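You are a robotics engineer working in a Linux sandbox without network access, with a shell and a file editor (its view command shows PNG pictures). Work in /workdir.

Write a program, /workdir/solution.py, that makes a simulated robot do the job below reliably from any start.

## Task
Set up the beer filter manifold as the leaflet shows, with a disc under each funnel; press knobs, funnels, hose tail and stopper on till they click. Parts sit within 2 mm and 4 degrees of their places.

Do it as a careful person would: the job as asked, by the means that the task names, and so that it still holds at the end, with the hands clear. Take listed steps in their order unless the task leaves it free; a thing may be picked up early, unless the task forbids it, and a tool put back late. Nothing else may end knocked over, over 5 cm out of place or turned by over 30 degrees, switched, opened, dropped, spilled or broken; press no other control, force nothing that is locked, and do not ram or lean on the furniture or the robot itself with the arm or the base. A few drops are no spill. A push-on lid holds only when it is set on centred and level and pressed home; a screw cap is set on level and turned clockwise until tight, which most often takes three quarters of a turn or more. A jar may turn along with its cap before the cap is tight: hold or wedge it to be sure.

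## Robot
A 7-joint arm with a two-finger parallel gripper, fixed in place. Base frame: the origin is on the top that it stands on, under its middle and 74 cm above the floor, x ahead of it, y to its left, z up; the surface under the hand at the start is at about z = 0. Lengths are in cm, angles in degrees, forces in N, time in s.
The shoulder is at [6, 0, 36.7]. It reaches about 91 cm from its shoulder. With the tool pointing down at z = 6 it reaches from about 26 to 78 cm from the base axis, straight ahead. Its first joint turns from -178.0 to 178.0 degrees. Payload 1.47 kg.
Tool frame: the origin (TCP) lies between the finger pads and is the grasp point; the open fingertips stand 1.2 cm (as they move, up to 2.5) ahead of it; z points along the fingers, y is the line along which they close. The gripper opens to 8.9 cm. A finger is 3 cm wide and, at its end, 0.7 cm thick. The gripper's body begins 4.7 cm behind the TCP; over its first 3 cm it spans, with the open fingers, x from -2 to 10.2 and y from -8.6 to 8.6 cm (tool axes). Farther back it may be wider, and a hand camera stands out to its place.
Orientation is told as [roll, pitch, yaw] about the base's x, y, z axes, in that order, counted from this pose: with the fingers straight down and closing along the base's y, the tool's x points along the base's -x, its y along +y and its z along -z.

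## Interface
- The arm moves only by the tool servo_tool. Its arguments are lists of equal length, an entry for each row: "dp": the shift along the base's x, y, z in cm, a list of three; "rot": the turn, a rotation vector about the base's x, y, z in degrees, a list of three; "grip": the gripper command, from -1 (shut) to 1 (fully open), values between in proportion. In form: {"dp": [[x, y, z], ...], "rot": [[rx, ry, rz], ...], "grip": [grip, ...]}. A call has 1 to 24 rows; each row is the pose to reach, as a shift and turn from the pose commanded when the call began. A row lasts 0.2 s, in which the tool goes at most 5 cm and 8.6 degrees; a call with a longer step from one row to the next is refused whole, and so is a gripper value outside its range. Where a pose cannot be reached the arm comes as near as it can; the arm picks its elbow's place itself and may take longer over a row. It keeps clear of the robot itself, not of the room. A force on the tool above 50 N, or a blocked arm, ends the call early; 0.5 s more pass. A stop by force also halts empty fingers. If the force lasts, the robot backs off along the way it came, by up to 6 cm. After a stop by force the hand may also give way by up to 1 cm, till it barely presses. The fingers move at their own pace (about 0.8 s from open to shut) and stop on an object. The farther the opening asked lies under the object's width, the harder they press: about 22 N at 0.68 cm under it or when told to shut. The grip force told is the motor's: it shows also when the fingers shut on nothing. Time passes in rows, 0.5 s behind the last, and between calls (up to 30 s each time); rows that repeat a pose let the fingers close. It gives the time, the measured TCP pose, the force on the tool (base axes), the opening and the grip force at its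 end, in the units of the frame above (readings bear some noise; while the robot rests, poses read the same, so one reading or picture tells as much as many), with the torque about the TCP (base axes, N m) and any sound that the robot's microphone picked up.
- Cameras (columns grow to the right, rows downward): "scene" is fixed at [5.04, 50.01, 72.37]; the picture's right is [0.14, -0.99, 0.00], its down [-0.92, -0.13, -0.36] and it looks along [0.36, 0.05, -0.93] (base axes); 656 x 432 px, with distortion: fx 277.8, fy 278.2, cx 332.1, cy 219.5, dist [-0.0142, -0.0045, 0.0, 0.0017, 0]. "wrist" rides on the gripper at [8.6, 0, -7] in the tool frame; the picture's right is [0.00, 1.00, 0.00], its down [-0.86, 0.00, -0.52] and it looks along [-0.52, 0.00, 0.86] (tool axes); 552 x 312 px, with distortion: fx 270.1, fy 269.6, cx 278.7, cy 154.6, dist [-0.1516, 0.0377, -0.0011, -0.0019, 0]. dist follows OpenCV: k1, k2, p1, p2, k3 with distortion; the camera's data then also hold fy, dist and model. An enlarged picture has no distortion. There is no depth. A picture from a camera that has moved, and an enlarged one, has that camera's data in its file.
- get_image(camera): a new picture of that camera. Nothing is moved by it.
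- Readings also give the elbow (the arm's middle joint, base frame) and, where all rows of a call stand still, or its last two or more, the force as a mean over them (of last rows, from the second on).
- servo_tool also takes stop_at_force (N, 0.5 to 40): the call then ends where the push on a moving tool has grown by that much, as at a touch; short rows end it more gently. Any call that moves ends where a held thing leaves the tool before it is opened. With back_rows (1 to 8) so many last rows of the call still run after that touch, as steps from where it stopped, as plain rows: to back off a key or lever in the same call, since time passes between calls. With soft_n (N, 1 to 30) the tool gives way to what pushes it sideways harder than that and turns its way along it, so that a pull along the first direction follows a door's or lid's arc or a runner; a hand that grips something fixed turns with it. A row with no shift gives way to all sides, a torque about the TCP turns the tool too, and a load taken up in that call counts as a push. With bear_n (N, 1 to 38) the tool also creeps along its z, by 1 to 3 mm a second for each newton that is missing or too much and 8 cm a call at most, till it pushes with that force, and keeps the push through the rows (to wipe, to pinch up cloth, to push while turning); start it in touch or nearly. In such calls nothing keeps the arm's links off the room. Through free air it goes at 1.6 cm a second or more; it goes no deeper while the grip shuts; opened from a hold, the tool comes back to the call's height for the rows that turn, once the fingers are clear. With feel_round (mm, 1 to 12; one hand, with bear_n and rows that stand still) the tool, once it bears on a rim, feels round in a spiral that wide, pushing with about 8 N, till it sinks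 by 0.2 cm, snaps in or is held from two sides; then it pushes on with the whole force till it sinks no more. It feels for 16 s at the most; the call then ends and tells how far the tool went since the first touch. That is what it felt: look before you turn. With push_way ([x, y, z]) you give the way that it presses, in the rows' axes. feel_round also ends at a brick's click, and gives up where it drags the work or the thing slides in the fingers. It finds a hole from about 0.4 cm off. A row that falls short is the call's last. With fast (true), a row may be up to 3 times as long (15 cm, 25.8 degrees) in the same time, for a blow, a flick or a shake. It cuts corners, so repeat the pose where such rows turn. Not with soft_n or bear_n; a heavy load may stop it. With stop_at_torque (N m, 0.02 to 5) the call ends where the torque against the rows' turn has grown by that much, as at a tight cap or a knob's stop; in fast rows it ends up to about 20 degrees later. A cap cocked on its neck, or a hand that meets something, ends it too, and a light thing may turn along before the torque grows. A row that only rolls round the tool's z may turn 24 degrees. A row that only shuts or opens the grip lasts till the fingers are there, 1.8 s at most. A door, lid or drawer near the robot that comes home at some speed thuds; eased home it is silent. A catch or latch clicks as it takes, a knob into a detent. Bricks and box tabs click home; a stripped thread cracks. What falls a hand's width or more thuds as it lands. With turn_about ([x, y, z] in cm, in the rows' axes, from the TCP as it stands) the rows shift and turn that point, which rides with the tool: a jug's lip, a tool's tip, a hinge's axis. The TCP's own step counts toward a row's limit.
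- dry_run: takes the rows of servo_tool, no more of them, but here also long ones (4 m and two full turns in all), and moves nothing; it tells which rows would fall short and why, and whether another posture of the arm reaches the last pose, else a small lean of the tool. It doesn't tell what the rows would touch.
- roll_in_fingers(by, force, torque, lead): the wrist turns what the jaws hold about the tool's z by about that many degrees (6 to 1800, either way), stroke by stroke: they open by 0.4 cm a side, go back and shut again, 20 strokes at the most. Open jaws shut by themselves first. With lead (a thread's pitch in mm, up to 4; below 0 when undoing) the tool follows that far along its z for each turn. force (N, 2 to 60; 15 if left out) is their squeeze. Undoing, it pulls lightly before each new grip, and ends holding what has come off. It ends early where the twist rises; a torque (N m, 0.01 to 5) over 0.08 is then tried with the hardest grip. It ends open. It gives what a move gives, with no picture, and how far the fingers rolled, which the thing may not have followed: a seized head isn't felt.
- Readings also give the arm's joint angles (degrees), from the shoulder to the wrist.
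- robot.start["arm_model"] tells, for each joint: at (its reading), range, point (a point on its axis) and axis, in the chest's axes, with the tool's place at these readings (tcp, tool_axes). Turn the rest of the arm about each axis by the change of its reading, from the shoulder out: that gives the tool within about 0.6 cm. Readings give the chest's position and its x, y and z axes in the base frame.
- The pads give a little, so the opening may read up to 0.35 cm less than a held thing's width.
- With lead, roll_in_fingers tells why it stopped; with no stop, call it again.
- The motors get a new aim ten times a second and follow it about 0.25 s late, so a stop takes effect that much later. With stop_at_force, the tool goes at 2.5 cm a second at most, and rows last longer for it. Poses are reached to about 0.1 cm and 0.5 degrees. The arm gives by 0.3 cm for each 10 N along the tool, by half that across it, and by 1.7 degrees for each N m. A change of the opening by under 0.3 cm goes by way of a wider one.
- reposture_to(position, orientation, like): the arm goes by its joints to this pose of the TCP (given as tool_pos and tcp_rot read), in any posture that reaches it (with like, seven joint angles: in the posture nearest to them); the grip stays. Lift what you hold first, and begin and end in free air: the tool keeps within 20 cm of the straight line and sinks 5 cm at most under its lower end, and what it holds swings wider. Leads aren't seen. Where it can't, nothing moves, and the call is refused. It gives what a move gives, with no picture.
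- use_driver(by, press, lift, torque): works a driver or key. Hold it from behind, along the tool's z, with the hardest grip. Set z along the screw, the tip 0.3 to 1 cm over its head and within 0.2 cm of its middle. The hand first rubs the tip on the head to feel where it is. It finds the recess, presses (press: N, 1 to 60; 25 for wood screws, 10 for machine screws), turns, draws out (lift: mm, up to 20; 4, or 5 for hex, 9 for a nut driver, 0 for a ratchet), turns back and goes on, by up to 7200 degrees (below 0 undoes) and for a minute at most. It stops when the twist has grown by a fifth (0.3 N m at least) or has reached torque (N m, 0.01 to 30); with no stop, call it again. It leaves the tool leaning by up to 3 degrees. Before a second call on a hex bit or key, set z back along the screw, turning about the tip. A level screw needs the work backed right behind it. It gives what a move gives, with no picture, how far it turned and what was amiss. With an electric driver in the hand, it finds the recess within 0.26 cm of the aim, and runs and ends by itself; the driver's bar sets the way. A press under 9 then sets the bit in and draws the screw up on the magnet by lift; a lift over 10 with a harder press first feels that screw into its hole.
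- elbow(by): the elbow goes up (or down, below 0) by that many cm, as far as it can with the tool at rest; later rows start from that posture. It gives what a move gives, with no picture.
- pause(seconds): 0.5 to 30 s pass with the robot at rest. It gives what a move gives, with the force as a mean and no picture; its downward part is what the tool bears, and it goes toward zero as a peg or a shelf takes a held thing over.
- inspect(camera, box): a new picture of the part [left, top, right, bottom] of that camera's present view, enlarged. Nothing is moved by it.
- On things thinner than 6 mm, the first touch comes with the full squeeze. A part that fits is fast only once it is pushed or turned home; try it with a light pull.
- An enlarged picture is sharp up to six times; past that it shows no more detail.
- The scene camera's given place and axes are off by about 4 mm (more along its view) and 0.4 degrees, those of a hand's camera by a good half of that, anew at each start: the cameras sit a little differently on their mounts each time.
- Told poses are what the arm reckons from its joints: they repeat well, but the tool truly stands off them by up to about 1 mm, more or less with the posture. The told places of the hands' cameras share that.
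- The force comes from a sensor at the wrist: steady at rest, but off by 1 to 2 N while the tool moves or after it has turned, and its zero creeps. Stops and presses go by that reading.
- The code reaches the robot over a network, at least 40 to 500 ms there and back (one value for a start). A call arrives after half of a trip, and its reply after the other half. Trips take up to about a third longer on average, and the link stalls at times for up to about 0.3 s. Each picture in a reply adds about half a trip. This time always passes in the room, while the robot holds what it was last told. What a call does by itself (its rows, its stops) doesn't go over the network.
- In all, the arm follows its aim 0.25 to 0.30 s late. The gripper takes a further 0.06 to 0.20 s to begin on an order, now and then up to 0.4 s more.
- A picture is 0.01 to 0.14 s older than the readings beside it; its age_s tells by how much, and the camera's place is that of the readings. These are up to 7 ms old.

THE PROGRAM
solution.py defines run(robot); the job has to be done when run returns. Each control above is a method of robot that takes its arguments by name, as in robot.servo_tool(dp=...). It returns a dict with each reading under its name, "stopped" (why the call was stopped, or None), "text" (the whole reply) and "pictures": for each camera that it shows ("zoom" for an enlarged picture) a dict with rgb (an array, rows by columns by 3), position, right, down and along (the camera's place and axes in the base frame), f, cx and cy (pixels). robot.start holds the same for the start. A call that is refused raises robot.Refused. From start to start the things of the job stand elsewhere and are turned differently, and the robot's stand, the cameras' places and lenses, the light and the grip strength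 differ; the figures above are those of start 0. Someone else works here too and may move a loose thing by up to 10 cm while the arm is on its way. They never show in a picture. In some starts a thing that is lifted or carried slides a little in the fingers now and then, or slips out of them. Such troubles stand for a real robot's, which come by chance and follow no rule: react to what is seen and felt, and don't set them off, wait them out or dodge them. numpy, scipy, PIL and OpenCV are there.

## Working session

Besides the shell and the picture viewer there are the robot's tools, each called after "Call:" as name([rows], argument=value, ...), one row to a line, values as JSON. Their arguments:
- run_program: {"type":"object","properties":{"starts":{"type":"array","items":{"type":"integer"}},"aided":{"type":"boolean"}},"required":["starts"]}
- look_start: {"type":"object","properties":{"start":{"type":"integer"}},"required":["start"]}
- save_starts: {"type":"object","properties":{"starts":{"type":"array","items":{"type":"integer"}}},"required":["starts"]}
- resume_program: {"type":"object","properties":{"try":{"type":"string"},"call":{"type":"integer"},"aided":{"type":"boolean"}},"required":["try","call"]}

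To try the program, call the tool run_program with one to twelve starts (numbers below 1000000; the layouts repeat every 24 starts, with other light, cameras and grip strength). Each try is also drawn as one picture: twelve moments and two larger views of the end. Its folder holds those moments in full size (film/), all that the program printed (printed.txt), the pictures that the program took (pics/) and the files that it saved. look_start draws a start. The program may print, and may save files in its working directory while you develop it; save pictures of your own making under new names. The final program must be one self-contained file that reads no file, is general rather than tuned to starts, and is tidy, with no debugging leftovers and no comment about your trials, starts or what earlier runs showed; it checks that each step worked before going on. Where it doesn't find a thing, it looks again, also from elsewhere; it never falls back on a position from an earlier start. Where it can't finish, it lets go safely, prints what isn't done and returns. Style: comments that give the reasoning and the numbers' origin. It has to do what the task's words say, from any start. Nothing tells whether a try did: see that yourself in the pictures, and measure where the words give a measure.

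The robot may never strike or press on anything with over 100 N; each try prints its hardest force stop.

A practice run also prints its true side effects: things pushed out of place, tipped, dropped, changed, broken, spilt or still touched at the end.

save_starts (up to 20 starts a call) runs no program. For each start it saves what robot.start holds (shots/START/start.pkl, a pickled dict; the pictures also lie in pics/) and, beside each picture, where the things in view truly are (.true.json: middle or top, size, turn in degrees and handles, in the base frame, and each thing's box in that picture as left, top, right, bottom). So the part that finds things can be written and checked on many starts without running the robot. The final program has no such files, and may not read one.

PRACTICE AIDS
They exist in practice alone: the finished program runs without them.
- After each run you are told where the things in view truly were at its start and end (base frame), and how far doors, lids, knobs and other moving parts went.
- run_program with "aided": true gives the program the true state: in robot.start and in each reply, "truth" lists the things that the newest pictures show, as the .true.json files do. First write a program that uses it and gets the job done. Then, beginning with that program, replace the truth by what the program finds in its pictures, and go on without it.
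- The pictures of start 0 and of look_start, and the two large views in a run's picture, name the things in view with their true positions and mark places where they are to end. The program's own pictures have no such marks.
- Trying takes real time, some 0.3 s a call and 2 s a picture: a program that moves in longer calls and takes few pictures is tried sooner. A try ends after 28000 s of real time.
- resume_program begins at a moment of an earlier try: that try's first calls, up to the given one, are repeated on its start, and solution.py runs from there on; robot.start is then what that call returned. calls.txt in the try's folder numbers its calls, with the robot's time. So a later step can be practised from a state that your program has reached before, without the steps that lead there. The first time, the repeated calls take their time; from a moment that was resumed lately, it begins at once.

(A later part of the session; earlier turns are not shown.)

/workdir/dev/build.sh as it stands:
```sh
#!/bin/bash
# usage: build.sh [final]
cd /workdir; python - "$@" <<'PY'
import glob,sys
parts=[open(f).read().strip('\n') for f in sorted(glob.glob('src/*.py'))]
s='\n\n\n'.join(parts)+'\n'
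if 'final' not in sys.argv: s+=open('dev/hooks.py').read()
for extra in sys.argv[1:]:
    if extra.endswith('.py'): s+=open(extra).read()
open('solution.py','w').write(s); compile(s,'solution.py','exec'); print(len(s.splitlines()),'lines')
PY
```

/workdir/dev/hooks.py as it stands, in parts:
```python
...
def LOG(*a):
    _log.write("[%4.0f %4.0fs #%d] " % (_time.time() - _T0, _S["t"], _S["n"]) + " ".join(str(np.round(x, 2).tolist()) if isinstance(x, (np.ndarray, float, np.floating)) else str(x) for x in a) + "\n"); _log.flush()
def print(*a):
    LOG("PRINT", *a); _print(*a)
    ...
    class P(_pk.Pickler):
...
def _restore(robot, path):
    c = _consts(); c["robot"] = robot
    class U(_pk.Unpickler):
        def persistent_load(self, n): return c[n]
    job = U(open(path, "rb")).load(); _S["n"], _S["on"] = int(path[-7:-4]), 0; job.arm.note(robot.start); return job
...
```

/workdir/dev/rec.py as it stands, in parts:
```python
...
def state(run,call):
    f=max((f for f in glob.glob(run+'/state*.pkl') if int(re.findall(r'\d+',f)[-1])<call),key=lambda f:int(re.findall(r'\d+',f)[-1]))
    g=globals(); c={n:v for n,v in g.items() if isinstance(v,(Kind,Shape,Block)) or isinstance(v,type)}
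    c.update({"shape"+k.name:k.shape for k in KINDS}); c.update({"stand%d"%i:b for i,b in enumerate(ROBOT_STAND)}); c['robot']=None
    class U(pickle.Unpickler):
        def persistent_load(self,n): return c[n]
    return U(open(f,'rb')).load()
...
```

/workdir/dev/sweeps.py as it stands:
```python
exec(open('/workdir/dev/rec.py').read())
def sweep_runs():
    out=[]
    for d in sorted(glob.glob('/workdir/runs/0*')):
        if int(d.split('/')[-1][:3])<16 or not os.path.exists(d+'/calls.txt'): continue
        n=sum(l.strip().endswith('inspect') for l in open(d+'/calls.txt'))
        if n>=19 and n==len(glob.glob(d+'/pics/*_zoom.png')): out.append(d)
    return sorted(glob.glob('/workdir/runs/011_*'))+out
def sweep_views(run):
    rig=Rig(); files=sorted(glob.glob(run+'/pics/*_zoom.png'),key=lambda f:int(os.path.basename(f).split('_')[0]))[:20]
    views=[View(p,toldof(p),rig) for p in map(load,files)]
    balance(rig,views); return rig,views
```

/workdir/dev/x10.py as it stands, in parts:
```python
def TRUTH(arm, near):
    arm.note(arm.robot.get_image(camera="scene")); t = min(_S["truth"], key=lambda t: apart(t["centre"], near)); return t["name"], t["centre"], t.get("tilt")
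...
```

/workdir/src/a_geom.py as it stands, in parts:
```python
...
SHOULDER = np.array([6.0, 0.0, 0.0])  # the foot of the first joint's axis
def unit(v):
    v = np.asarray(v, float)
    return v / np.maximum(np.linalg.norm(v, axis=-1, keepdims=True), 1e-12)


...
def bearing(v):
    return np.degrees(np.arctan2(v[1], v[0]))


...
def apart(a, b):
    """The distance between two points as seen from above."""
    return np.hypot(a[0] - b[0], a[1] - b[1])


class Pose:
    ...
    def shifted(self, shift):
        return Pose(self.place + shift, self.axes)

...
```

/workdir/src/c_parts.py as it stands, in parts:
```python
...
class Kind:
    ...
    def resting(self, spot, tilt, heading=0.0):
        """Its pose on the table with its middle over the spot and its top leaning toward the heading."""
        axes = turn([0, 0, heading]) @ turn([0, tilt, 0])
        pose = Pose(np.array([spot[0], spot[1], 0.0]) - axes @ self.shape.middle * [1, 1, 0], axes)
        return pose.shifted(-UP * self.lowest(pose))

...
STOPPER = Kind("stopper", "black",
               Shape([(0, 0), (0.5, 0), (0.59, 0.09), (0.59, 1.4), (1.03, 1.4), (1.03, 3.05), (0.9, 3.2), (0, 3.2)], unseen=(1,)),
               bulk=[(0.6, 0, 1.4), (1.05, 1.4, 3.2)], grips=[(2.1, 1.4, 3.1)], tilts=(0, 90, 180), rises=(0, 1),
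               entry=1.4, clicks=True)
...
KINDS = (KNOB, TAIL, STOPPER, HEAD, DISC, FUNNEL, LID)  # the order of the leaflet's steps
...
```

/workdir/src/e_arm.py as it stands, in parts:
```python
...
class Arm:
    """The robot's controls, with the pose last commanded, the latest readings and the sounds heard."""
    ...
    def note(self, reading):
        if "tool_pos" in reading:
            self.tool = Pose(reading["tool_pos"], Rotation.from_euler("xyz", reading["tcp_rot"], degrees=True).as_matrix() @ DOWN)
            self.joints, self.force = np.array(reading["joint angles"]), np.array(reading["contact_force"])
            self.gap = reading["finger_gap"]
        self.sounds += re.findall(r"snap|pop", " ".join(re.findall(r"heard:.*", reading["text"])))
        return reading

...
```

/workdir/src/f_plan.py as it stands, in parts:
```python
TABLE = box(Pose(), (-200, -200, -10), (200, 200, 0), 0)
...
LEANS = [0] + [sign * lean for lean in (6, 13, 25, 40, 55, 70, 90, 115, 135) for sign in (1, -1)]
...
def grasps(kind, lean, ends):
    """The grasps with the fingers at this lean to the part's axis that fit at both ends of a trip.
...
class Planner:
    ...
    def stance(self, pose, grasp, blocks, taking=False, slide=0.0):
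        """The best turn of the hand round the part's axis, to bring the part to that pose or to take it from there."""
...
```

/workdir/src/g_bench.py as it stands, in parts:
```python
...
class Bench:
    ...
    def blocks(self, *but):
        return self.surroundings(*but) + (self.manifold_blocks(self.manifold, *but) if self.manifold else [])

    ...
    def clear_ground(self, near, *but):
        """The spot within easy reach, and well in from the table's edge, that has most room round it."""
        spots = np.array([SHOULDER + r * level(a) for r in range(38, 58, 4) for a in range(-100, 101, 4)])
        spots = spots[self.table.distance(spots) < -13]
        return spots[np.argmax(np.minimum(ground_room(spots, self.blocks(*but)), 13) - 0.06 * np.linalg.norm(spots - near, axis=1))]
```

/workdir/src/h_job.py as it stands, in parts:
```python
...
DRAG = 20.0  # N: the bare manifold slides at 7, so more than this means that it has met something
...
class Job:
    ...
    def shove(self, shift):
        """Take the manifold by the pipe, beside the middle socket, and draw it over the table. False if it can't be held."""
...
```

View /tmp/a.png

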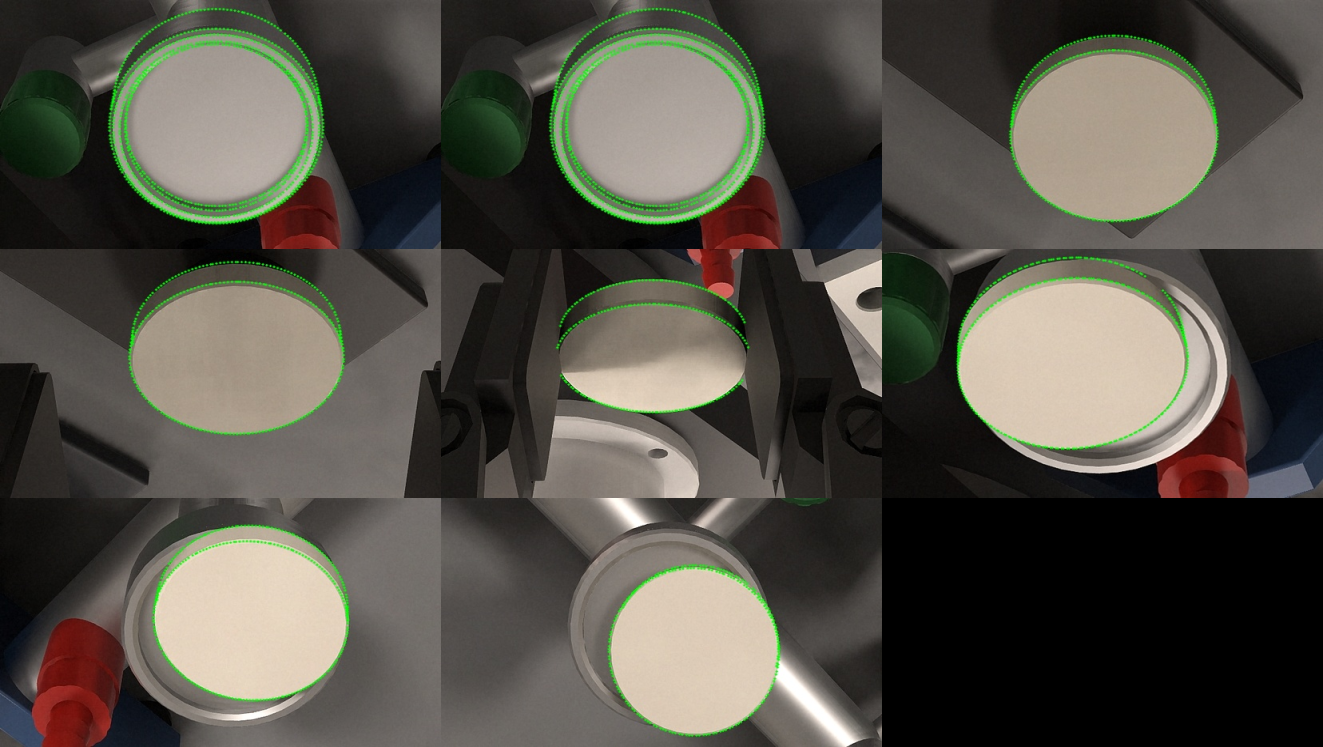

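```bash
cd /workdir && cat > dev/t72.py <<'E'
exec(open('/workdir/dev/layouts.py').read())
job=state('runs/042_start40',293); b=job.bench; P=job.planner
t=[t for t in b.loose if t.kind is STOPPER][0]; print(t.middle,t.tilt); spot=b.clear_ground(t.middle,t)
goal=STOPPER.resting(spot,90,bearing(SHOULDER-spot))
for lean in (90,-90,115,-115,135,-135):
    gs=list(grasps(STOPPER,lean,[(t.pose,[TABLE],0.2),(goal,[TABLE],0.1)])); print(lean,len(gs),len(list(grasps(STOPPER,lean,[(t.pose,[TABLE],0.2)]))),len(list(grasps(STOPPER,lean,[(goal,[TABLE],0.1)]))),[(bool(P.stance(t.pose,g,b.blocks(t),True)),bool(P.stance(goal,g,b.blocks(t)))) for g in gs])
for t0,t1 in ((0,90),(180,90),(90,0)):
  for k in KINDS:
    a,c=k.resting(spot,t0 if t0!=90 else k.tilts[1] if len(k.tilts)>1 else 0),k.resting(spot,t1 if t1!=90 else k.tilts[1] if len(k.tilts)>1 else 0)
    print(k.name,t0,t1,[lean for lean in LEANS+[125,-125,145,-145,155,-155] if list(grasps(k,lean,[(a,[TABLE],0.2),(c,[TABLE],0.1)]))])
E
OMP_NUM_THREADS=1 python -W ignore dev/t72.py; ls runs/042_start42/state2[2-5]*
cat > dev/x12.py <<'E'
def experiment(robot):
    job = _restore(robot, "/workdir/runs/042_start42/state226.pkl"); arm, bench = job.arm, job.bench
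    _shift = Arm.shift
    def shift(self, by, step=2.0, **o):
        if o.get("stop_at_force") != DRAG: return _shift(self, by, step, **o)
        a = self.tool.place; LOG("gripped", self.force, self.gap)
        for i in range(8):
            r = robot.servo_tool(dp=[(unit(by) * 0.25).tolist()] * 2, rot=[[0, 0, 0]] * 2, grip=[-1] * 2); self.note(r); self.aim = self.aim.shifted(unit(by) * 0.25)
            LOG("drag", self.tool.place - a, self.force, r["torque"], self.gap, TRUTH(self, bench.manifold.place)[1])
            if np.linalg.norm(self.force) > 35: break
    Arm.shift = shift
    job.shove(np.array([0.1, 12, 0])); job.shove(np.array([4., 0, 0]))
E
dev/build.sh dev/x12.py
```

```text
[  2.0364123  -37.80650231   1.60304879] 179.80531993115943
90 0 0 7 []
-90 0 0 7 []
115 0 0 5 []
-115 0 2 5 []
135 0 2 4 []
-135 0 3 0 []
valve knob 0 90 [-25, -40, 55]
hose tail 0 90 [-25, -40, 55, 70]
stopper 0 90 [-25, -40, 55, 70]
filter head 0 90 [0, 6, -6, -13, 25, -25, 40, -40, 55, -55, 70]
disc 0 90 [0, 6, -6, 13, -13, 25, -25, 40, -40]
funnel 0 90 [-13, -25, 40, -40, 55, -55, 70, 90]
lid 0 90 []
valve knob 180 90 [-115, -125, 145, 155]
hose tail 180 90 [-115, 135, -125, 145, 155]
stopper 180 90 [155]
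filter head 180 90 [135]
disc 180 90 []
funnel 180 90 [-115, 135, -135, -125, 145, 155]
lid 180 90 [-115, 135, -135, -125, 145, -145, 155, -155]
valve knob 90 0 [-25, -40]
hose tail 90 0 [-25, -40, 55, 70]
stopper 90 0 [-25, -40, 55, 70]
filter head 90 0 [0, 6, -6, -13, 25, -25, 40, -40, 55, -55, 70]
disc 90 0 [0, 6, -6, 13, -13, 25, -25, 40, -40]
funnel 90 0 [-13, -25, 40, -40, 55, -55, 70, 90]
lid 90 0 []
runs/042_start42/state226.pkl
runs/042_start42/state240.pkl
runs/042_start42/state254.pkl
2124 lines
```

Call:
resume_program(try="042_start42", call=226, aided=true)

```text
start 42: the program crashed; ended at 424 s after 8 calls; force stops 0; side effects: mf rail is still touched; picture: runs/043_start42/film.png
truly, at the start (base frame, cm): filter manifold middle [25.0, 10.1, 4.1], turned -91.0 degrees; filter head middle [36.5, -6.9, 2.7], turned -161.0 degrees; sintered disc middle [27.4, -15.8, 2.1], turned -96.0 degrees; funnel lid middle [39.3, 30.5, 1.4], turned -113.0 degrees; filter head middle [8.0, -37.7, 2.7], turned 104.0 degrees; sintered disc middle [26.6, -23.7, 2.1], turned -96.0 degrees; funnel lid middle [35.5, 44.2, 1.4], turned 70.0 degrees; filter head middle [44.3, -35.8, 2.7], turned 101.0 degrees; sintered disc middle [25.8, -31.7, 2.1], turned -96.0 degrees; funnel lid middle [-2.6, 30.9, 1.4], turned -96.0 degrees; filter funnel middle [11.4, 27.6, 3.4], turned 63.0 degrees; valve knob middle [35.9, 14.8, 1.0], turned 89.0 degrees; filter funnel middle [0.5, 43.9, 3.4], turned 134.0 degrees; valve knob middle [18.9, 55.6, 1.0], turned -94.0 degrees; filter funnel middle [33.2, 61.9, 3.4], turned 136.0 degrees; valve knob middle [42.9, 42.5, 1.0], turned 111.0 degrees
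truly, at the end (base frame, cm): filter manifold middle [24.9, 10.1, 4.1], turned -90.0 degrees; filter head middle [36.5, -6.9, 2.7], turned -161.0 degrees; sintered disc middle [27.4, -15.8, 2.1], turned -96.0 degrees; funnel lid middle [39.3, 30.5, 1.4], turned -113.0 degrees; filter head middle [8.0, -37.7, 2.7], turned 104.0 degrees; sintered disc middle [26.6, -23.7, 2.1], turned -96.0 degrees; funnel lid middle [35.5, 44.2, 1.4], turned 70.0 degrees; filter head middle [44.3, -35.8, 2.7], turned 101.0 degrees; sintered disc middle [25.8, -31.7, 2.1], turned -96.0 degrees; funnel lid middle [-2.6, 30.9, 1.4], turned -96.0 degrees; filter funnel middle [11.4, 27.6, 3.4], turned 63.0 degrees; valve knob middle [20.0, 19.6, 5.8], turned 131.0 degrees; filter funnel middle [0.5, 43.9, 3.4], turned 134.0 degrees; valve knob middle [19.8, 0.6, 5.8], turned -52.0 degrees; filter funnel middle [33.2, 61.9, 3.4], turned 136.0 degrees; valve knob middle [19.9, 10.1, 5.8], turned 122.0 degrees
Traceback (most recent call last):
  File "solution.py", line 2110, in run
    try: globals().get("experiment", _run)(robot)
         ~~~~~~~~~~~~~~~~~~~~~~~~~~~~~~~~~^^^^^^^
  File "solution.py", line 2124, in experiment
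    job.shove(np.array([0.1, 12, 0])); job.shove(np.array([4., 0, 0]))
    ~~~~~~~~~^^^^^^^^^^^^^^^^^^^^^^^^
  File "solution.py", line 1999, in <lambda>
    setattr(cls, name, lambda self, *a, **k: f(old, self, *a, **k))
                                             ~^^^^^^^^^^^^^^^^^^^^
  File "solution.py", line 2082, in _
    a = self.bench.manifold; r = old(self, shift); b = self.bench.manifold; LOG("SHOVE", r, shift, "moved", b.place - a.place, wrap(bearing(b.axes[:, 0]) - bearing(a.axes[:, 0]))); return r
                                 ~~~^^^^^^^^^^^^^
  File "solution.py", line 1720, in shove
    arm.shift(shift, 0.4, stop_at_force=DRAG)
    ~~~~~~~~~^^^^^^^^^^^^^^^^^^^^^^^^^^^^^^^^
  File "solution.py", line 2121, in shift
    LOG("drag", self.tool.place - a, self.force, r["torque"], self.gap, TRUTH(self, bench.manifold.place)[1])
                                                                        ^^^^^
NameError: name 'TRUTH' is not defined. Did you mean: 'TOUCH'?
```

```bash
cd /workdir && head -2 dev/x10.py >> dev/hooks.py && sed -i '$d' dev/hooks.py && sed -i '$d' dev/hooks.py && tail -3 dev/hooks.py | cut -c1-150 && cat >> dev/hooks.py <<'E'
def TRUTH(arm, near):
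    arm.note(arm.robot.get_image(camera="scene")); t = min(_S["truth"], key=lambda t: apart(t["centre"], near)); return t["name"], t["centre"], t.get("tilt"), t.get("yaw")
E
sed -i 's/TRUTH(self, bench.manifold.place)\[1\]/TRUTH(self, bench.manifold.place)[1:]/' dev/x12.py; dev/build.sh dev/x12.py
```

```text
    try: globals().get("experiment", _run)(robot)
    except Exception: LOG(_tb.format_exc()); raise
    LOG("END")
2126 lines
```

Call:
resume_program(try="042_start42", call=226, aided=true)

```text
start 42: the program ran to its end; ended at 481 s after 59 calls; force stops 0; side effects: none; picture: runs/044_start42/film.png
truly, at the start (base frame, cm): filter manifold middle [25.0, 10.1, 4.1], turned -91.0 degrees; filter head middle [36.5, -6.9, 2.7], turned -161.0 degrees; sintered disc middle [27.4, -15.8, 2.1], turned -96.0 degrees; funnel lid middle [39.3, 30.5, 1.4], turned -113.0 degrees; filter head middle [8.0, -37.7, 2.7], turned 104.0 degrees; sintered disc middle [26.6, -23.7, 2.1], turned -96.0 degrees; funnel lid middle [35.5, 44.2, 1.4], turned 70.0 degrees; filter head middle [44.3, -35.8, 2.7], turned 101.0 degrees; sintered disc middle [25.8, -31.7, 2.1], turned -96.0 degrees; funnel lid middle [-2.6, 30.9, 1.4], turned -96.0 degrees; filter funnel middle [11.4, 27.6, 3.4], turned 63.0 degrees; valve knob middle [35.9, 14.8, 1.0], turned 89.0 degrees; filter funnel middle [0.5, 43.9, 3.4], turned 134.0 degrees; valve knob middle [18.9, 55.6, 1.0], turned -94.0 degrees; filter funnel middle [33.2, 61.9, 3.4], turned 136.0 degrees; valve knob middle [42.9, 42.5, 1.0], turned 111.0 degrees
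truly, at the end (base frame, cm): filter manifold middle [25.8, 10.8, 4.1], turned -91.0 degrees; filter head middle [36.5, -6.9, 2.7], turned -161.0 degrees; sintered disc middle [27.4, -15.8, 2.1], turned -96.0 degrees; funnel lid middle [39.3, 30.5, 1.4], turned -113.0 degrees; filter head middle [8.0, -37.7, 2.7], turned 104.0 degrees; sintered disc middle [26.6, -23.7, 2.1], turned -96.0 degrees; funnel lid middle [35.5, 44.2, 1.4], turned 70.0 degrees; filter head middle [44.3, -35.8, 2.7], turned 101.0 degrees; sintered disc middle [25.8, -31.7, 2.1], turned -96.0 degrees; funnel lid middle [-2.6, 30.9, 1.4], turned -96.0 degrees; filter funnel middle [11.4, 27.6, 3.4], turned 63.0 degrees; valve knob middle [21.0, 20.4, 5.8], turned 130.0 degrees; filter funnel middle [0.5, 43.9, 3.4], turned 134.0 degrees; valve knob middle [20.5, 1.5, 5.8], turned -53.0 degrees; filter funnel middle [33.2, 61.9, 3.4], turned 136.0 degrees; valve knob middle [20.8, 11.0, 5.8], turned 121.0 degrees
```

```bash
cd /workdir && cut -c1-200 runs/044_start42/log.txt
```

```text
[   6  423s #232] gripped [-0.8, 0.4, -0.4] 3.0
[   8  424s #234] drag [0.0, 0.0, -0.02] [0.5, -5.4, -0.7] [0.03, 0.2, 0.09] 3.0 ([24.9, 10.1, 4.1], 0, -90.0)
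[  10  426s #236] drag [0.0, 0.01, -0.03] [2.3, -9.6, -0.3] [-0.04, 0.27, 0.1] 3.0 ([24.9, 10.1, 4.1], 0, -90.0)
[  11  428s #238] drag [0.0, 0.03, -0.04] [5.5, -15.9, 0.5] [-0.1, 0.1, 0.23] 3.0 ([24.9, 10.1, 4.1], 0, -90.0)
[  14  429s #240] drag [-0.03, 0.27, -0.1] [4.2, -15.3, -0.2] [-0.2, -0.15, 0.2] 3.0 ([24.9, 10.2, 4.1], 0, -90.0)
[  16  431s #242] drag [-0.09, 0.53, -0.12] [3.9, -14.3, -0.5] [-0.24, 0.05, 0.22] 3.0 ([24.8, 10.4, 4.1], 0, -90.0)
[  17  432s #244] drag [-0.13, 0.79, -0.14] [2.2, -13.6, -0.9] [-0.22, -0.17, 0.23] 3.0 ([24.8, 10.6, 4.1], 0, -90.0)
[  19  434s #246] drag [-0.15, 1.03, -0.16] [2.2, -12.5, -0.4] [-0.22, -0.14, 0.15] 3.0 ([24.8, 10.8, 4.1], 0, -90.0)
[  21  436s #248] drag [-0.17, 1.26, -0.17] [1.2, -12.9, -0.2] [-0.07, 0.12, 0.19] 3.0 ([24.7, 11.0, 4.1], 0, -90.0)
[  27  445s #255]   realigned 0.7 d [-0.04, -0.37] 0.26
[  27  445s #255] SHOVE True [0.1, 12.0, 0.0] moved [-0.21, 0.89, 0.0] 0.26
[  33  458s #261] gripped [0.3, -0.2, -0.1] 3.0
[  35  460s #263] drag [0.0, 0.0, 0.0] [-5.9, 0.7, 1.5] [-0.03, -0.1, -0.07] 3.0 ([24.7, 11.0, 4.1], 0, -90.0)
[  37  461s #265] drag [0.01, 0.0, -0.01] [-10.8, 2.6, 2.3] [0.0, -0.08, -0.12] 3.0 ([24.7, 11.0, 4.1], 0, -90.0)
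[  38  463s #267] drag [0.03, 0.0, -0.02] [-15.3, 4.3, 4.6] [-0.02, 0.18, -0.26] 3.0 ([24.7, 11.0, 4.1], 0, -90.0)
[  40  464s #269] drag [0.19, -0.04, -0.09] [-15.7, 4.5, 4.3] [0.01, 0.51, -0.36] 3.0 ([24.9, 10.9, 4.1], 0, -91.0)
[  42  466s #271] drag [0.44, -0.08, -0.1] [-16.1, 2.8, 2.4] [0.04, 0.38, -0.44] 3.0 ([25.1, 10.9, 4.1], 0, -91.0)
[  44  468s #273] drag [0.66, -0.09, -0.16] [-16.3, 3.1, 3.6] [-0.05, 0.46, -0.5] 3.0 ([25.4, 10.9, 4.1], 0, -91.0)
[  46  469s #275] drag [1.08, -0.17, -0.19] [-13.8, 2.0, 0.3] [0.07, 0.35, -0.58] 3.0 ([25.7, 10.8, 4.1], 0, -91.0)
[  48  471s #277] drag [1.22, -0.18, -0.18] [-14.6, 1.2, -0.1] [0.19, 0.16, -0.56] 3.0 ([25.8, 10.8, 4.1], 0, -91.0)
[  54  480s #284]   realigned 0.74 d [-0.15, 0.05] -1.14
[  54  480s #284] SHOVE True [4.0, 0.0, 0.0] moved [1.07, -0.13, 0.0] -1.14
[  54  480s #284] END
```

```bash
cd /workdir && wc -l src/*.py && cat src/h_job.py
```

```text
   174 src/a_geom.py
   173 src/b_view.py
   185 src/c_parts.py
   315 src/d_see.py
   237 src/e_arm.py
   262 src/f_plan.py
   214 src/g_bench.py
   414 src/h_job.py
  1974 total
PUSH = 9.0  # N: most clicks take less, and the pads begin to slip at 13
PRESS = 15.0  # N: for a stiff click, once the part is in its seat
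DRAG = 20.0  # N: the bare manifold slides at 7, so more than this means that it has met something
STIFFNESS = 22.0  # N for each cm that the tool is sent on after it has touched
PATIENCE = 24  # steps in a row that may bring no part onto the manifold


class Job:
    """Takes the parts to the manifold one by one, in the leaflet's order, and checks each."""

    def __init__(self, robot):
        self.arm = Arm(robot)
        self.planner = Planner(self.arm)
        self.bench = Bench(self.arm, self.planner)
        # What needs a fresh look after a setback: spots on the table, stations, or everything.
        self.stale, self.unsure, self.lost, self.searches = [], [], True, 0

    def next_kind(self):
        return next((kind for kind in KINDS if any(station.wants() is kind for station in self.bench.stations)), None)

    def work(self):
        self.arm.line(Pose([*self.arm.tool.place[:2], 42], self.arm.tool.axes), 4)
        most, idle = 0, 0
        while self.next_kind():
            if idle == PATIENCE:
                raise Setback(f"a {self.next_kind().name} could not be put on")
            try:
                self.step(self.next_kind())
            except Setback as setback:
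                print(f"Looking again, as {setback}.")
                if isinstance(setback, Dropped):
                    self.stale.append(self.arm.tool.place)
                    self.arm.shift(5 * UP, 1.0)
            done = sum(station.filled for station in self.bench.stations)
            most, idle, self.searches = (done, 0, 0) if done > most else (most, idle + 1, self.searches)

    def step(self, kind):
        """Clear up what the last step left in doubt, or else move the next part."""
        if self.arm.load:
            self.set_down(self.arm.load.kind.resting(self.bench.clear_ground(self.arm.tool.place), 0))
        elif self.lost:
            self.bench.survey()
            self.stale, self.lost = [], False
        elif self.unsure:
            self.examine(self.unsure.pop())
        else:
            self.move(self.find(kind))
            back = self.bench.home.place - self.bench.manifold.place
            if np.linalg.norm(back) > 3 and self.bench.can_shift(back):
                self.shove(back)
        if self.next_kind() is None:
            self.review()

    def move(self, thing):
        trip = self.plan(thing)
        # The seat is measured with the hand still empty, unless the part itself is in the way.
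        is_sighted = trip.station and apart(thing.middle, trip.goal.place) > 4
        if is_sighted:
            self.sight(trip)
        self.approach(trip)
        self.take(trip)
        if trip.station:
            self.put_on(trip, is_sighted)
        else:
            self.set_down(trip.goal)

    def find(self, kind):
        """The next part of the kind. Toppled ones go first, as they need most room on the manifold."""
        bench = self.bench
        while self.stale:
            bench.look_round(self.stale.pop())
        things = [thing for thing in bench.loose if thing.kind is kind]
        if not things:
            # In turn: on the whole table, under things, and on the manifold itself.
            self.searches += 1
            if self.searches % 3 == 1:
                self.lost = True
            elif self.searches % 3 == 2:
                bench.look_under()
            else:
                self.unsure = [station for station in bench.stations if station.wants() is kind]
            raise Setback(f"no {kind.name} showed")
        return max(things, key=lambda thing: (thing.score > SURE, thing.tilt > 4, -apart(thing.middle, bench.manifold.place)))

    def plan(self, thing):
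        """A trip to a seat or else, if the part is hemmed in or the wrong way up, to clear ground."""
        bench, kind = self.bench, thing.kind
        stations = sorted((station for station in bench.stations if station.wants() is kind),
                          key=lambda station: apart(station.seat(bench.manifold).place, thing.middle) > 3)
        # The fingertips that hold a disc land on the head's rim, and it sinks the rest of the way between them.
        shorts, slides = [1.7] if kind is DISC else [0, kind.entry / 2], (0, 3.5, -3.5) if kind.lowest(thing.pose) < 0.4 else [0]
        for slide, short, station in itertools.product(slides, shorts, stations):
            goal = station.seat(bench.manifold).shifted(short * UP)
            trip = self.planner.trip(thing, goal, station.blocks(bench.manifold), bench.blocks(thing, station), slide)
            if trip:
                trip.station = station
                return trip
        trip = self.hop(thing, slides, bench.blocks(thing))
        if trip:
            return trip
        if self.make_room(thing, slides):
            raise Setback(f"the manifold had to be drawn away from the {kind.name}")
        bench.loose.remove(thing)
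        bench.doubted.append(thing)
        self.stale.append(thing.middle)
        raise Setback(f"there is no way to grasp the {kind.name}")

    def hop(self, thing, slides, blocks):
        """A trip to clear ground that leaves the part as near upright as may be, or None."""
        spot = self.bench.clear_ground(thing.middle, thing)
        for slide, tilt, swerve in itertools.product(slides, thing.kind.tilts, (0, 70, -70)):
            goal = thing.kind.resting(spot, tilt, bearing(SHOULDER - spot) + swerve)
            trip = tilt < thing.tilt + 15 and (tilt % 180 or not swerve) and self.planner.trip(thing, goal, [], blocks, slide)
            if trip:
                return trip
        return None

    def make_room(self, thing, slides):
        """Draw the manifold as little as lets the hand get at the part. False if that is no help."""
        bench, others = self.bench, self.bench.surroundings(thing)
        trip = self.hop(thing, slides, others)
        for far, way in itertools.product((4, 8, 12, 16) if trip else [], range(0, 360, 45)):
            shift = far * bench.manifold.axes @ level(way)
            # A part of the shift has to be enough, as the pipe may slip between the pads.
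            blocks = others + bench.manifold_blocks(bench.manifold.shifted(0.8 * shift))
            stances = (self.planner.stance(thing.pose, trip.grasp, blocks, True, slide) for slide in slides)
            if bench.can_shift(shift) and any(stances) and self.shove(shift):
                return True
        return False

    def shove(self, shift):
        """Take the manifold by the pipe, beside the middle socket, and draw it over the table. False if it can't be held."""
        arm, bench = self.arm, self.bench
        balls, along = working_hand(2 * PIPE), bearing(bench.manifold.axes[:, 0])
        # The fingertips reach 1.2 cm below the pipe's axis.
        tools = [touching(bench.manifold.apply([x, 0, 2.5]), 0, 2 * PIPE) for x in (-4.75, 4.75)]
        tools = [hand(tool.place, along + back, lean) for tool, back, lean in itertools.product(tools, (0, 180), (0, 15, -15))]
        tools = [tool for tool, gap in zip(tools, room(tools, balls, bench.manifold_blocks(bench.manifold)[1:])) if gap > 0]
        ways = [[tool.shifted(shift * share) for share in (1, 0.5, 0)] + [backed(tool, 10)] for tool in tools]
        stance = self.planner.best(ways, balls, bench.surroundings(), 0.2)
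        if stance is None:
            return False
        arm.open_to(2 * PIPE + ROOM)
        bench.go(stance.arrival, stance.joints)
        if arm.line(stance.tool.shifted(-shift), 0.4, stop_at_force=TOUCH):
            arm.open_to(0)
            start = arm.tool.place
            arm.shift(shift, 0.4, stop_at_force=DRAG)
            bench.manifold = bench.manifold.shifted((arm.tool.place - start) * [1, 1, 0])
        else:
            self.planner.failed.append(stance.arrival)
        self.let_go(2 * PIPE)
        bench.views_of(bench.manifold.place + 6 * UP, 14, 28, [along + 90])
        bench.realign(np.zeros(3))
        return True

    def approach(self, trip):
        """Bring the open fingers round the part, looking at it twice on the way."""
        self.arm.open_to(trip.grasp.width + ROOM)
        self.bench.go(trip.pick.arrival, trip.pick.joints)
        try:
            for distance in (4.0, 0.0):
                self.close_in(trip, distance)
        except Setback:
            self.arm.shift(trip.pick.slide, 1.0)
            self.arm.line(trip.pick.arrival, 1.0)
            raise
        self.arm.trim(trip.pick.tool)

    def close_in(self, trip, distance):
        """Correct the trip by a close look, and go on till the hand is that far from the grasp."""
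        arm, bench, thing = self.arm, self.bench, trip.thing
        seen = bench.close_look(thing)
        bench.loose.remove(thing)
        if seen is None:
            bench.doubted.append(thing)
            self.stale.append(thing.middle)
            raise Setback(f"the {thing.kind.name} is not where it was")
        bench.loose.append(seen)
        if not seen.is_like(thing, 0.8):
            raise Setback(f"the {thing.kind.name} lies otherwise than it seemed")
        tool = trip.pick.tool.turned(swing(thing.pose.axis, seen.pose.axis), thing.middle).shifted(seen.middle - thing.middle)
        trip.thing, trip.pick.tool = seen, tool
        corners = [arm.aim, backed(tool.shifted(trip.pick.slide), distance)] + [tool] * (distance == 0)
        if not arm.can_reach(tool) or not arm.rows(through(corners, 0.4), stop_at_force=TOUCH):
            self.planner.failed.append(tool)
            self.stale.append(thing.middle)
            raise Setback(f"the hand did not get to the {thing.kind.name}")

    def take(self, trip):
        self.arm.open_to(0)
        if abs(self.arm.gap - trip.grasp.width) > 0.4:
            self.planner.failed.append(trip.pick.tool)
            self.stale.append(trip.thing.middle)
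            self.let_go(max(self.arm.gap, trip.grasp.width), trip.pick.slide)
            raise Setback(f"the fingers did not close on the {trip.thing.kind.name}")
        self.bench.loose.remove(trip.thing)
        self.arm.load = trip.grasp
        # Straight up, as it may stand in a rack.
        out = self.arm.aim.shifted(trip.pick.slide)
        self.arm.rows(through([self.arm.aim, out, out.shifted(6 * UP)], 0.5))

    def let_go(self, width, slide=0.0):
        self.arm.load = None
        self.arm.open_to(width + ROOM)
        out = self.arm.aim.shifted(slide)
        self.arm.rows(through([self.arm.aim, out, backed(out, 7)], 1.0))

    def measure_load(self):
        """Learn from a picture how the part sits in the fingers."""
        arm, kind, pose = self.arm, self.arm.load.kind, self.arm.held()
        view = arm.close_view(kind.middle(pose), kind.shape.bound + 0.8).reduced(pose.place, 40)
        axes, sight = arm.tool.axes, view.camera.axes
        # Between flat pads it can only slide along them and turn about the line on which they close.
        # The pads hide how wide a disc is, and so how far off; it is taken to slide along the fingers.
        spreads, plane, depths = ((FIXED, 0.1, 0.5), axes.T[1:], [0]) if kind is DISC else ((0.5, 0.1, 0.5), sight.T[:2], [0, 0.7])

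        def fitted(guess):
            return fit([view], [(kind.shape, Pose())], guess, spreads, (1, 10, 1), 0.3, kind.shape.middle, axes=axes)

        fits = [fitted(pose)]
        if fits[0][1] < SURE + 0.15:
            coarse = view.reduced(pose.place, 14)
            guesses = [scan(coarse, kind, pose.turned(tilt * axes[:, 1], kind.middle(pose)).shifted(far * sight[:, 2]), 1.5, plane=plane)
                       for tilt in range(-24, 25, 8) for far in depths]
            fits += [fitted(guess.pose) for guess in sorted(guesses, key=lambda guess: -guess.score)[:4]]
        best, score = max(fits, key=lambda pair: pair[1])
        if score > LIKELY:
            arm.load.tool = best.inverse() @ arm.tool

    def tool_for(self, goal):
        """The tool's pose, turned as little as may be, that puts the held part at the goal."""
        part = self.arm.held()
        return self.arm.tool.turned(swing(part.axis, goal.axis), part.place).shifted(goal.place - part.place)

    def set_down(self, goal):
        """Lower the held part onto the table till it touches."""
        arm, bench, grasp = self.arm, self.bench, self.arm.load
        self.measure_load()
        stances = (self.planner.stance(goal.shifted(up * UP), grasp, bench.blocks()) for up in (0, 0.5, 1.5))
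        stance = next(filter(None, stances), None)
        if stance is None:
            raise Setback(f"there is no way to set the {grasp.kind.name} down")
        bench.go(stance.arrival, stance.joints)
        if arm.line(stance.tool.shifted(1.5 * UP), 0.4, stop_at_force=TOUCH):
            arm.shift(-3.5 * UP, 0.15, stop_at_force=TOUCH)
        bench.loose.append(Thing(grasp.kind, arm.held().shifted(-UP * grasp.kind.lowest(arm.held())), 1.0))
        self.let_go(grasp.width)

    def put_on(self, trip, is_sighted):
        arm, bench, station, kind = self.arm, self.bench, trip.station, trip.thing.kind
        self.unsure.append(station)
        for attempt in range(3):
            if attempt or not is_sighted:
                self.sight(trip)
            seat = station.seat(bench.manifold)
            bench.go(trip.place.arrival.shifted((seat.place - trip.goal.place) * [1, 1, 0]), trip.place.joints)
            if is_sighted and not attempt and not bench.is_unmoved(station):
                continue
            self.measure_load()
            if self.insert(seat):
                self.let_go(trip.grasp.width)
                if kind is DISC:
                    self.square_up(station)
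                view = arm.close_view(kind.middle(seat), kind.shape.bound + 0.8)
                if not self.accept(station, bench.on_station(station, station.filled, [view])[1]):
                    raise Setback(f"the {kind.name} is not home")
                return
            arm.shift(UP * (seat.place[2] + kind.entry + HOVER - arm.held().place[2]), 0.5)
        self.planner.failed.append(trip.place.tool)
        raise Setback(f"the {kind.name} did not go into its seat")

    def sight(self, trip):
        """Measure where the seat is, with the hand turned as it will be there, so that the arm's errors cancel."""
        bench, tool = self.bench, trip.place.tool
        heading, lean = bearing(outward(tool)), max(np.degrees(np.arctan2(tool.axis @ outward(tool), -tool.axis[2])), -15)
        rim = trip.station.seat(bench.manifold).place + trip.thing.kind.entry * UP
        distance = np.linalg.norm(self.arm.camera(tool).place - trip.goal.place) + HOVER
        for swerve in (0, 90):
            view = bench.views_of(rim, 3.2, distance, [heading + swerve], lean)[0]
            bench.realign(trip.station.spot)
            if bench.locate(trip.station, view) and bench.is_ready(trip.station, view):
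                return
        self.lost, self.unsure = True, [*self.unsure, trip.station]
        raise Setback(f"the {trip.station.name} is not as it was left")

    def insert(self, seat):
        """Lower the held part into its seat and push it home. False if it stays on the rim."""
        arm, kind = self.arm, self.arm.load.kind
        # What meets the seat first is the part's foot or, round a disc, the fingertips.
        lead = max(arm.held().place[2] - arm.lowest(), 0) if kind is DISC else 0
        gate = self.tool_for(seat.shifted(UP * (kind.entry + lead + 0.35)))
        if not arm.can_reach(self.tool_for(seat)) or not arm.line(gate, 0.4, stop_at_force=TOUCH):
            return False
        arm.trim(gate)
        arm.sounds.clear()

        def push(force):
            arm.shift(UP * (seat.place[2] - force / STIFFNESS - 0.15 - arm.held().place[2]), 0.15, stop_at_force=force)
            if kind is DISC:
                return arm.held().place[2] < seat.place[2] + 0.22 or arm.lowest() < seat.place[2] + kind.entry + 0.15
            return arm.has_clicked() or arm.held().place[2] < seat.place[2] + max(kind.entry - 0.45, 0.25)

        force = TOUCH if kind is DISC else PUSH
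        if not push(force):
            # The chamfers catch only about 0.12 cm, which is no more than the arm's own error at times.
            arm.feel_round(min(force, 7.0))
            if not push(force):
                return False
        if kind.clicks and not arm.has_clicked():
            push(PRESS)
        return True

    def accept(self, station, is_seated):
        """Count the station's next part as on if it is seated and, where it must, has clicked."""
        is_home = is_seated and (self.arm.has_clicked() or not station.wants().clicks)
        if is_home:
            station.filled += 1
            self.unsure = [other for other in self.unsure if other is not station]
            self.arm.sounds.clear()
        return is_home

    def examine(self, station):
        """Find out what a setback has left on the station, and put it right."""
        bench, kind, layer = self.bench, station.wants(), station.filled
        seen, is_seated = bench.inspect(station, layer)
        seat = station.seat(bench.manifold)
        bench.loose = [thing for thing in bench.loose if not thing.is_like(seen, 1.5)]
        if seen.score < LIKELY:
            self.stale.append(seat.place)
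            if layer and not bench.inspect(station, layer - 1)[1]:
                station.filled -= 1
                self.unsure.append(station)
            return
        if self.accept(station, is_seated):
            return
        if kind is DISC:  # too little of it stands over the rim for the pads to take it again
            self.unsure.append(station)
            self.square_up(station)
            return
        if apart(seen.pose.place, seat.place) < 0.4:
            self.unsure.append(station)
            self.press(station)
            seen, is_seated = bench.inspect(self.unsure.pop(), layer)
        if not self.accept(station, is_seated):
            bench.loose.append(seen)
            self.move(seen)

    def square_up(self, station):
        """Nudge a disc into its recess from four sides, as it may have come to rest with one edge on the rim."""
        arm, point = self.arm, station.seat(self.bench.manifold).place + UP * (DISC.entry + 0.17)
        wide, snug = 7.6, 4.4
        tools = [touching(point, 0, snug).turned(UP * a, point) for a in range(0, 360, 10)]
        for _ in range(2):
            stance = self.planner.best([[tool, tool.shifted(3 * UP)] for tool in tools], np.vstack([hand_balls(wide), hand_balls(snug)]),
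                                       self.bench.blocks(station), 0.0)
            if stance is None:
                return
            arm.open_to(wide)
            self.bench.go(stance.arrival, stance.joints)
            for gap in (6.0, snug):
                # The fingertips swing down as they close.
                if not arm.line(stance.tool.shifted(UP * (fingertip(gap) - fingertip(snug))), 0.4, stop_at_force=TOUCH):
                    break
                arm.open_to(gap)
            else:
                # Each pad in turn goes as far as would put the disc against the recess's other wall.
                for side in (1, -1):
                    arm.trim(stance.tool.shifted(side * (snug / 2 - 1.92) * stance.tool.axes[:, 1]))
            self.let_go(arm.gap)
            tools = [tool for tool in tools if abs(tool.axes[:, 1] @ stance.tool.axes[:, 1]) < 0.4]

    def press(self, station):
        """Press on the part's top with the fingertips; on a funnel, with one on either side of its rim."""
        arm, kind = self.arm, station.wants()
        gap, force = 4.6 if kind is FUNNEL else 0.4, PRESS if kind.clicks else TOUCH
        stances = (self.planner.stance(station.seat(self.bench.manifold), Grasp(kind, touching(UP * kind.shape.height, lean, gap), gap),
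                                       self.bench.blocks(station)) for lean in LEANS[:7])
        stance = next(filter(None, stances), None)
        if stance:
            arm.open_to(gap)
            self.bench.go(stance.arrival, stance.joints)
            arm.line(stance.tool.shifted(-0.3 * UP), 0.1, stop_at_force=TOUCH)
            arm.shift(-UP * (force / STIFFNESS + 0.4), 0.06, stop_at_force=force)
            arm.shift(5 * UP, 1.0)

    def review(self):
        """Look once more at the lids, the only parts that are still loose."""
        for station in [station for station in self.bench.stations if station.takes[-1][0] is LID]:
            if not self.bench.inspect(station, station.filled - 1)[1]:
                station.filled -= 1
                self.unsure.append(station)

    def finish(self):
        """Put down whatever is held, and leave the hand open and well above the work."""
        with contextlib.suppress(Setback):
            if self.arm.load:
                self.step(self.arm.load.kind)
        with contextlib.suppress(Setback):
            self.arm.shift(8 * UP, 1.0, stop_at_force=TOUCH)
            if not self.arm.load:
                self.arm.open_to(WIDEST)


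def run(robot):
    job = Job(robot)
    try:
        job.work()
    except Setback as setback:
        print(f"Stopped, as {setback}.")
    job.finish()
    for station in job.bench.stations:
        for kind, _ in station.takes[station.filled:]:
            print(f"Not done: the {kind.name} on the {station.name}.")
```

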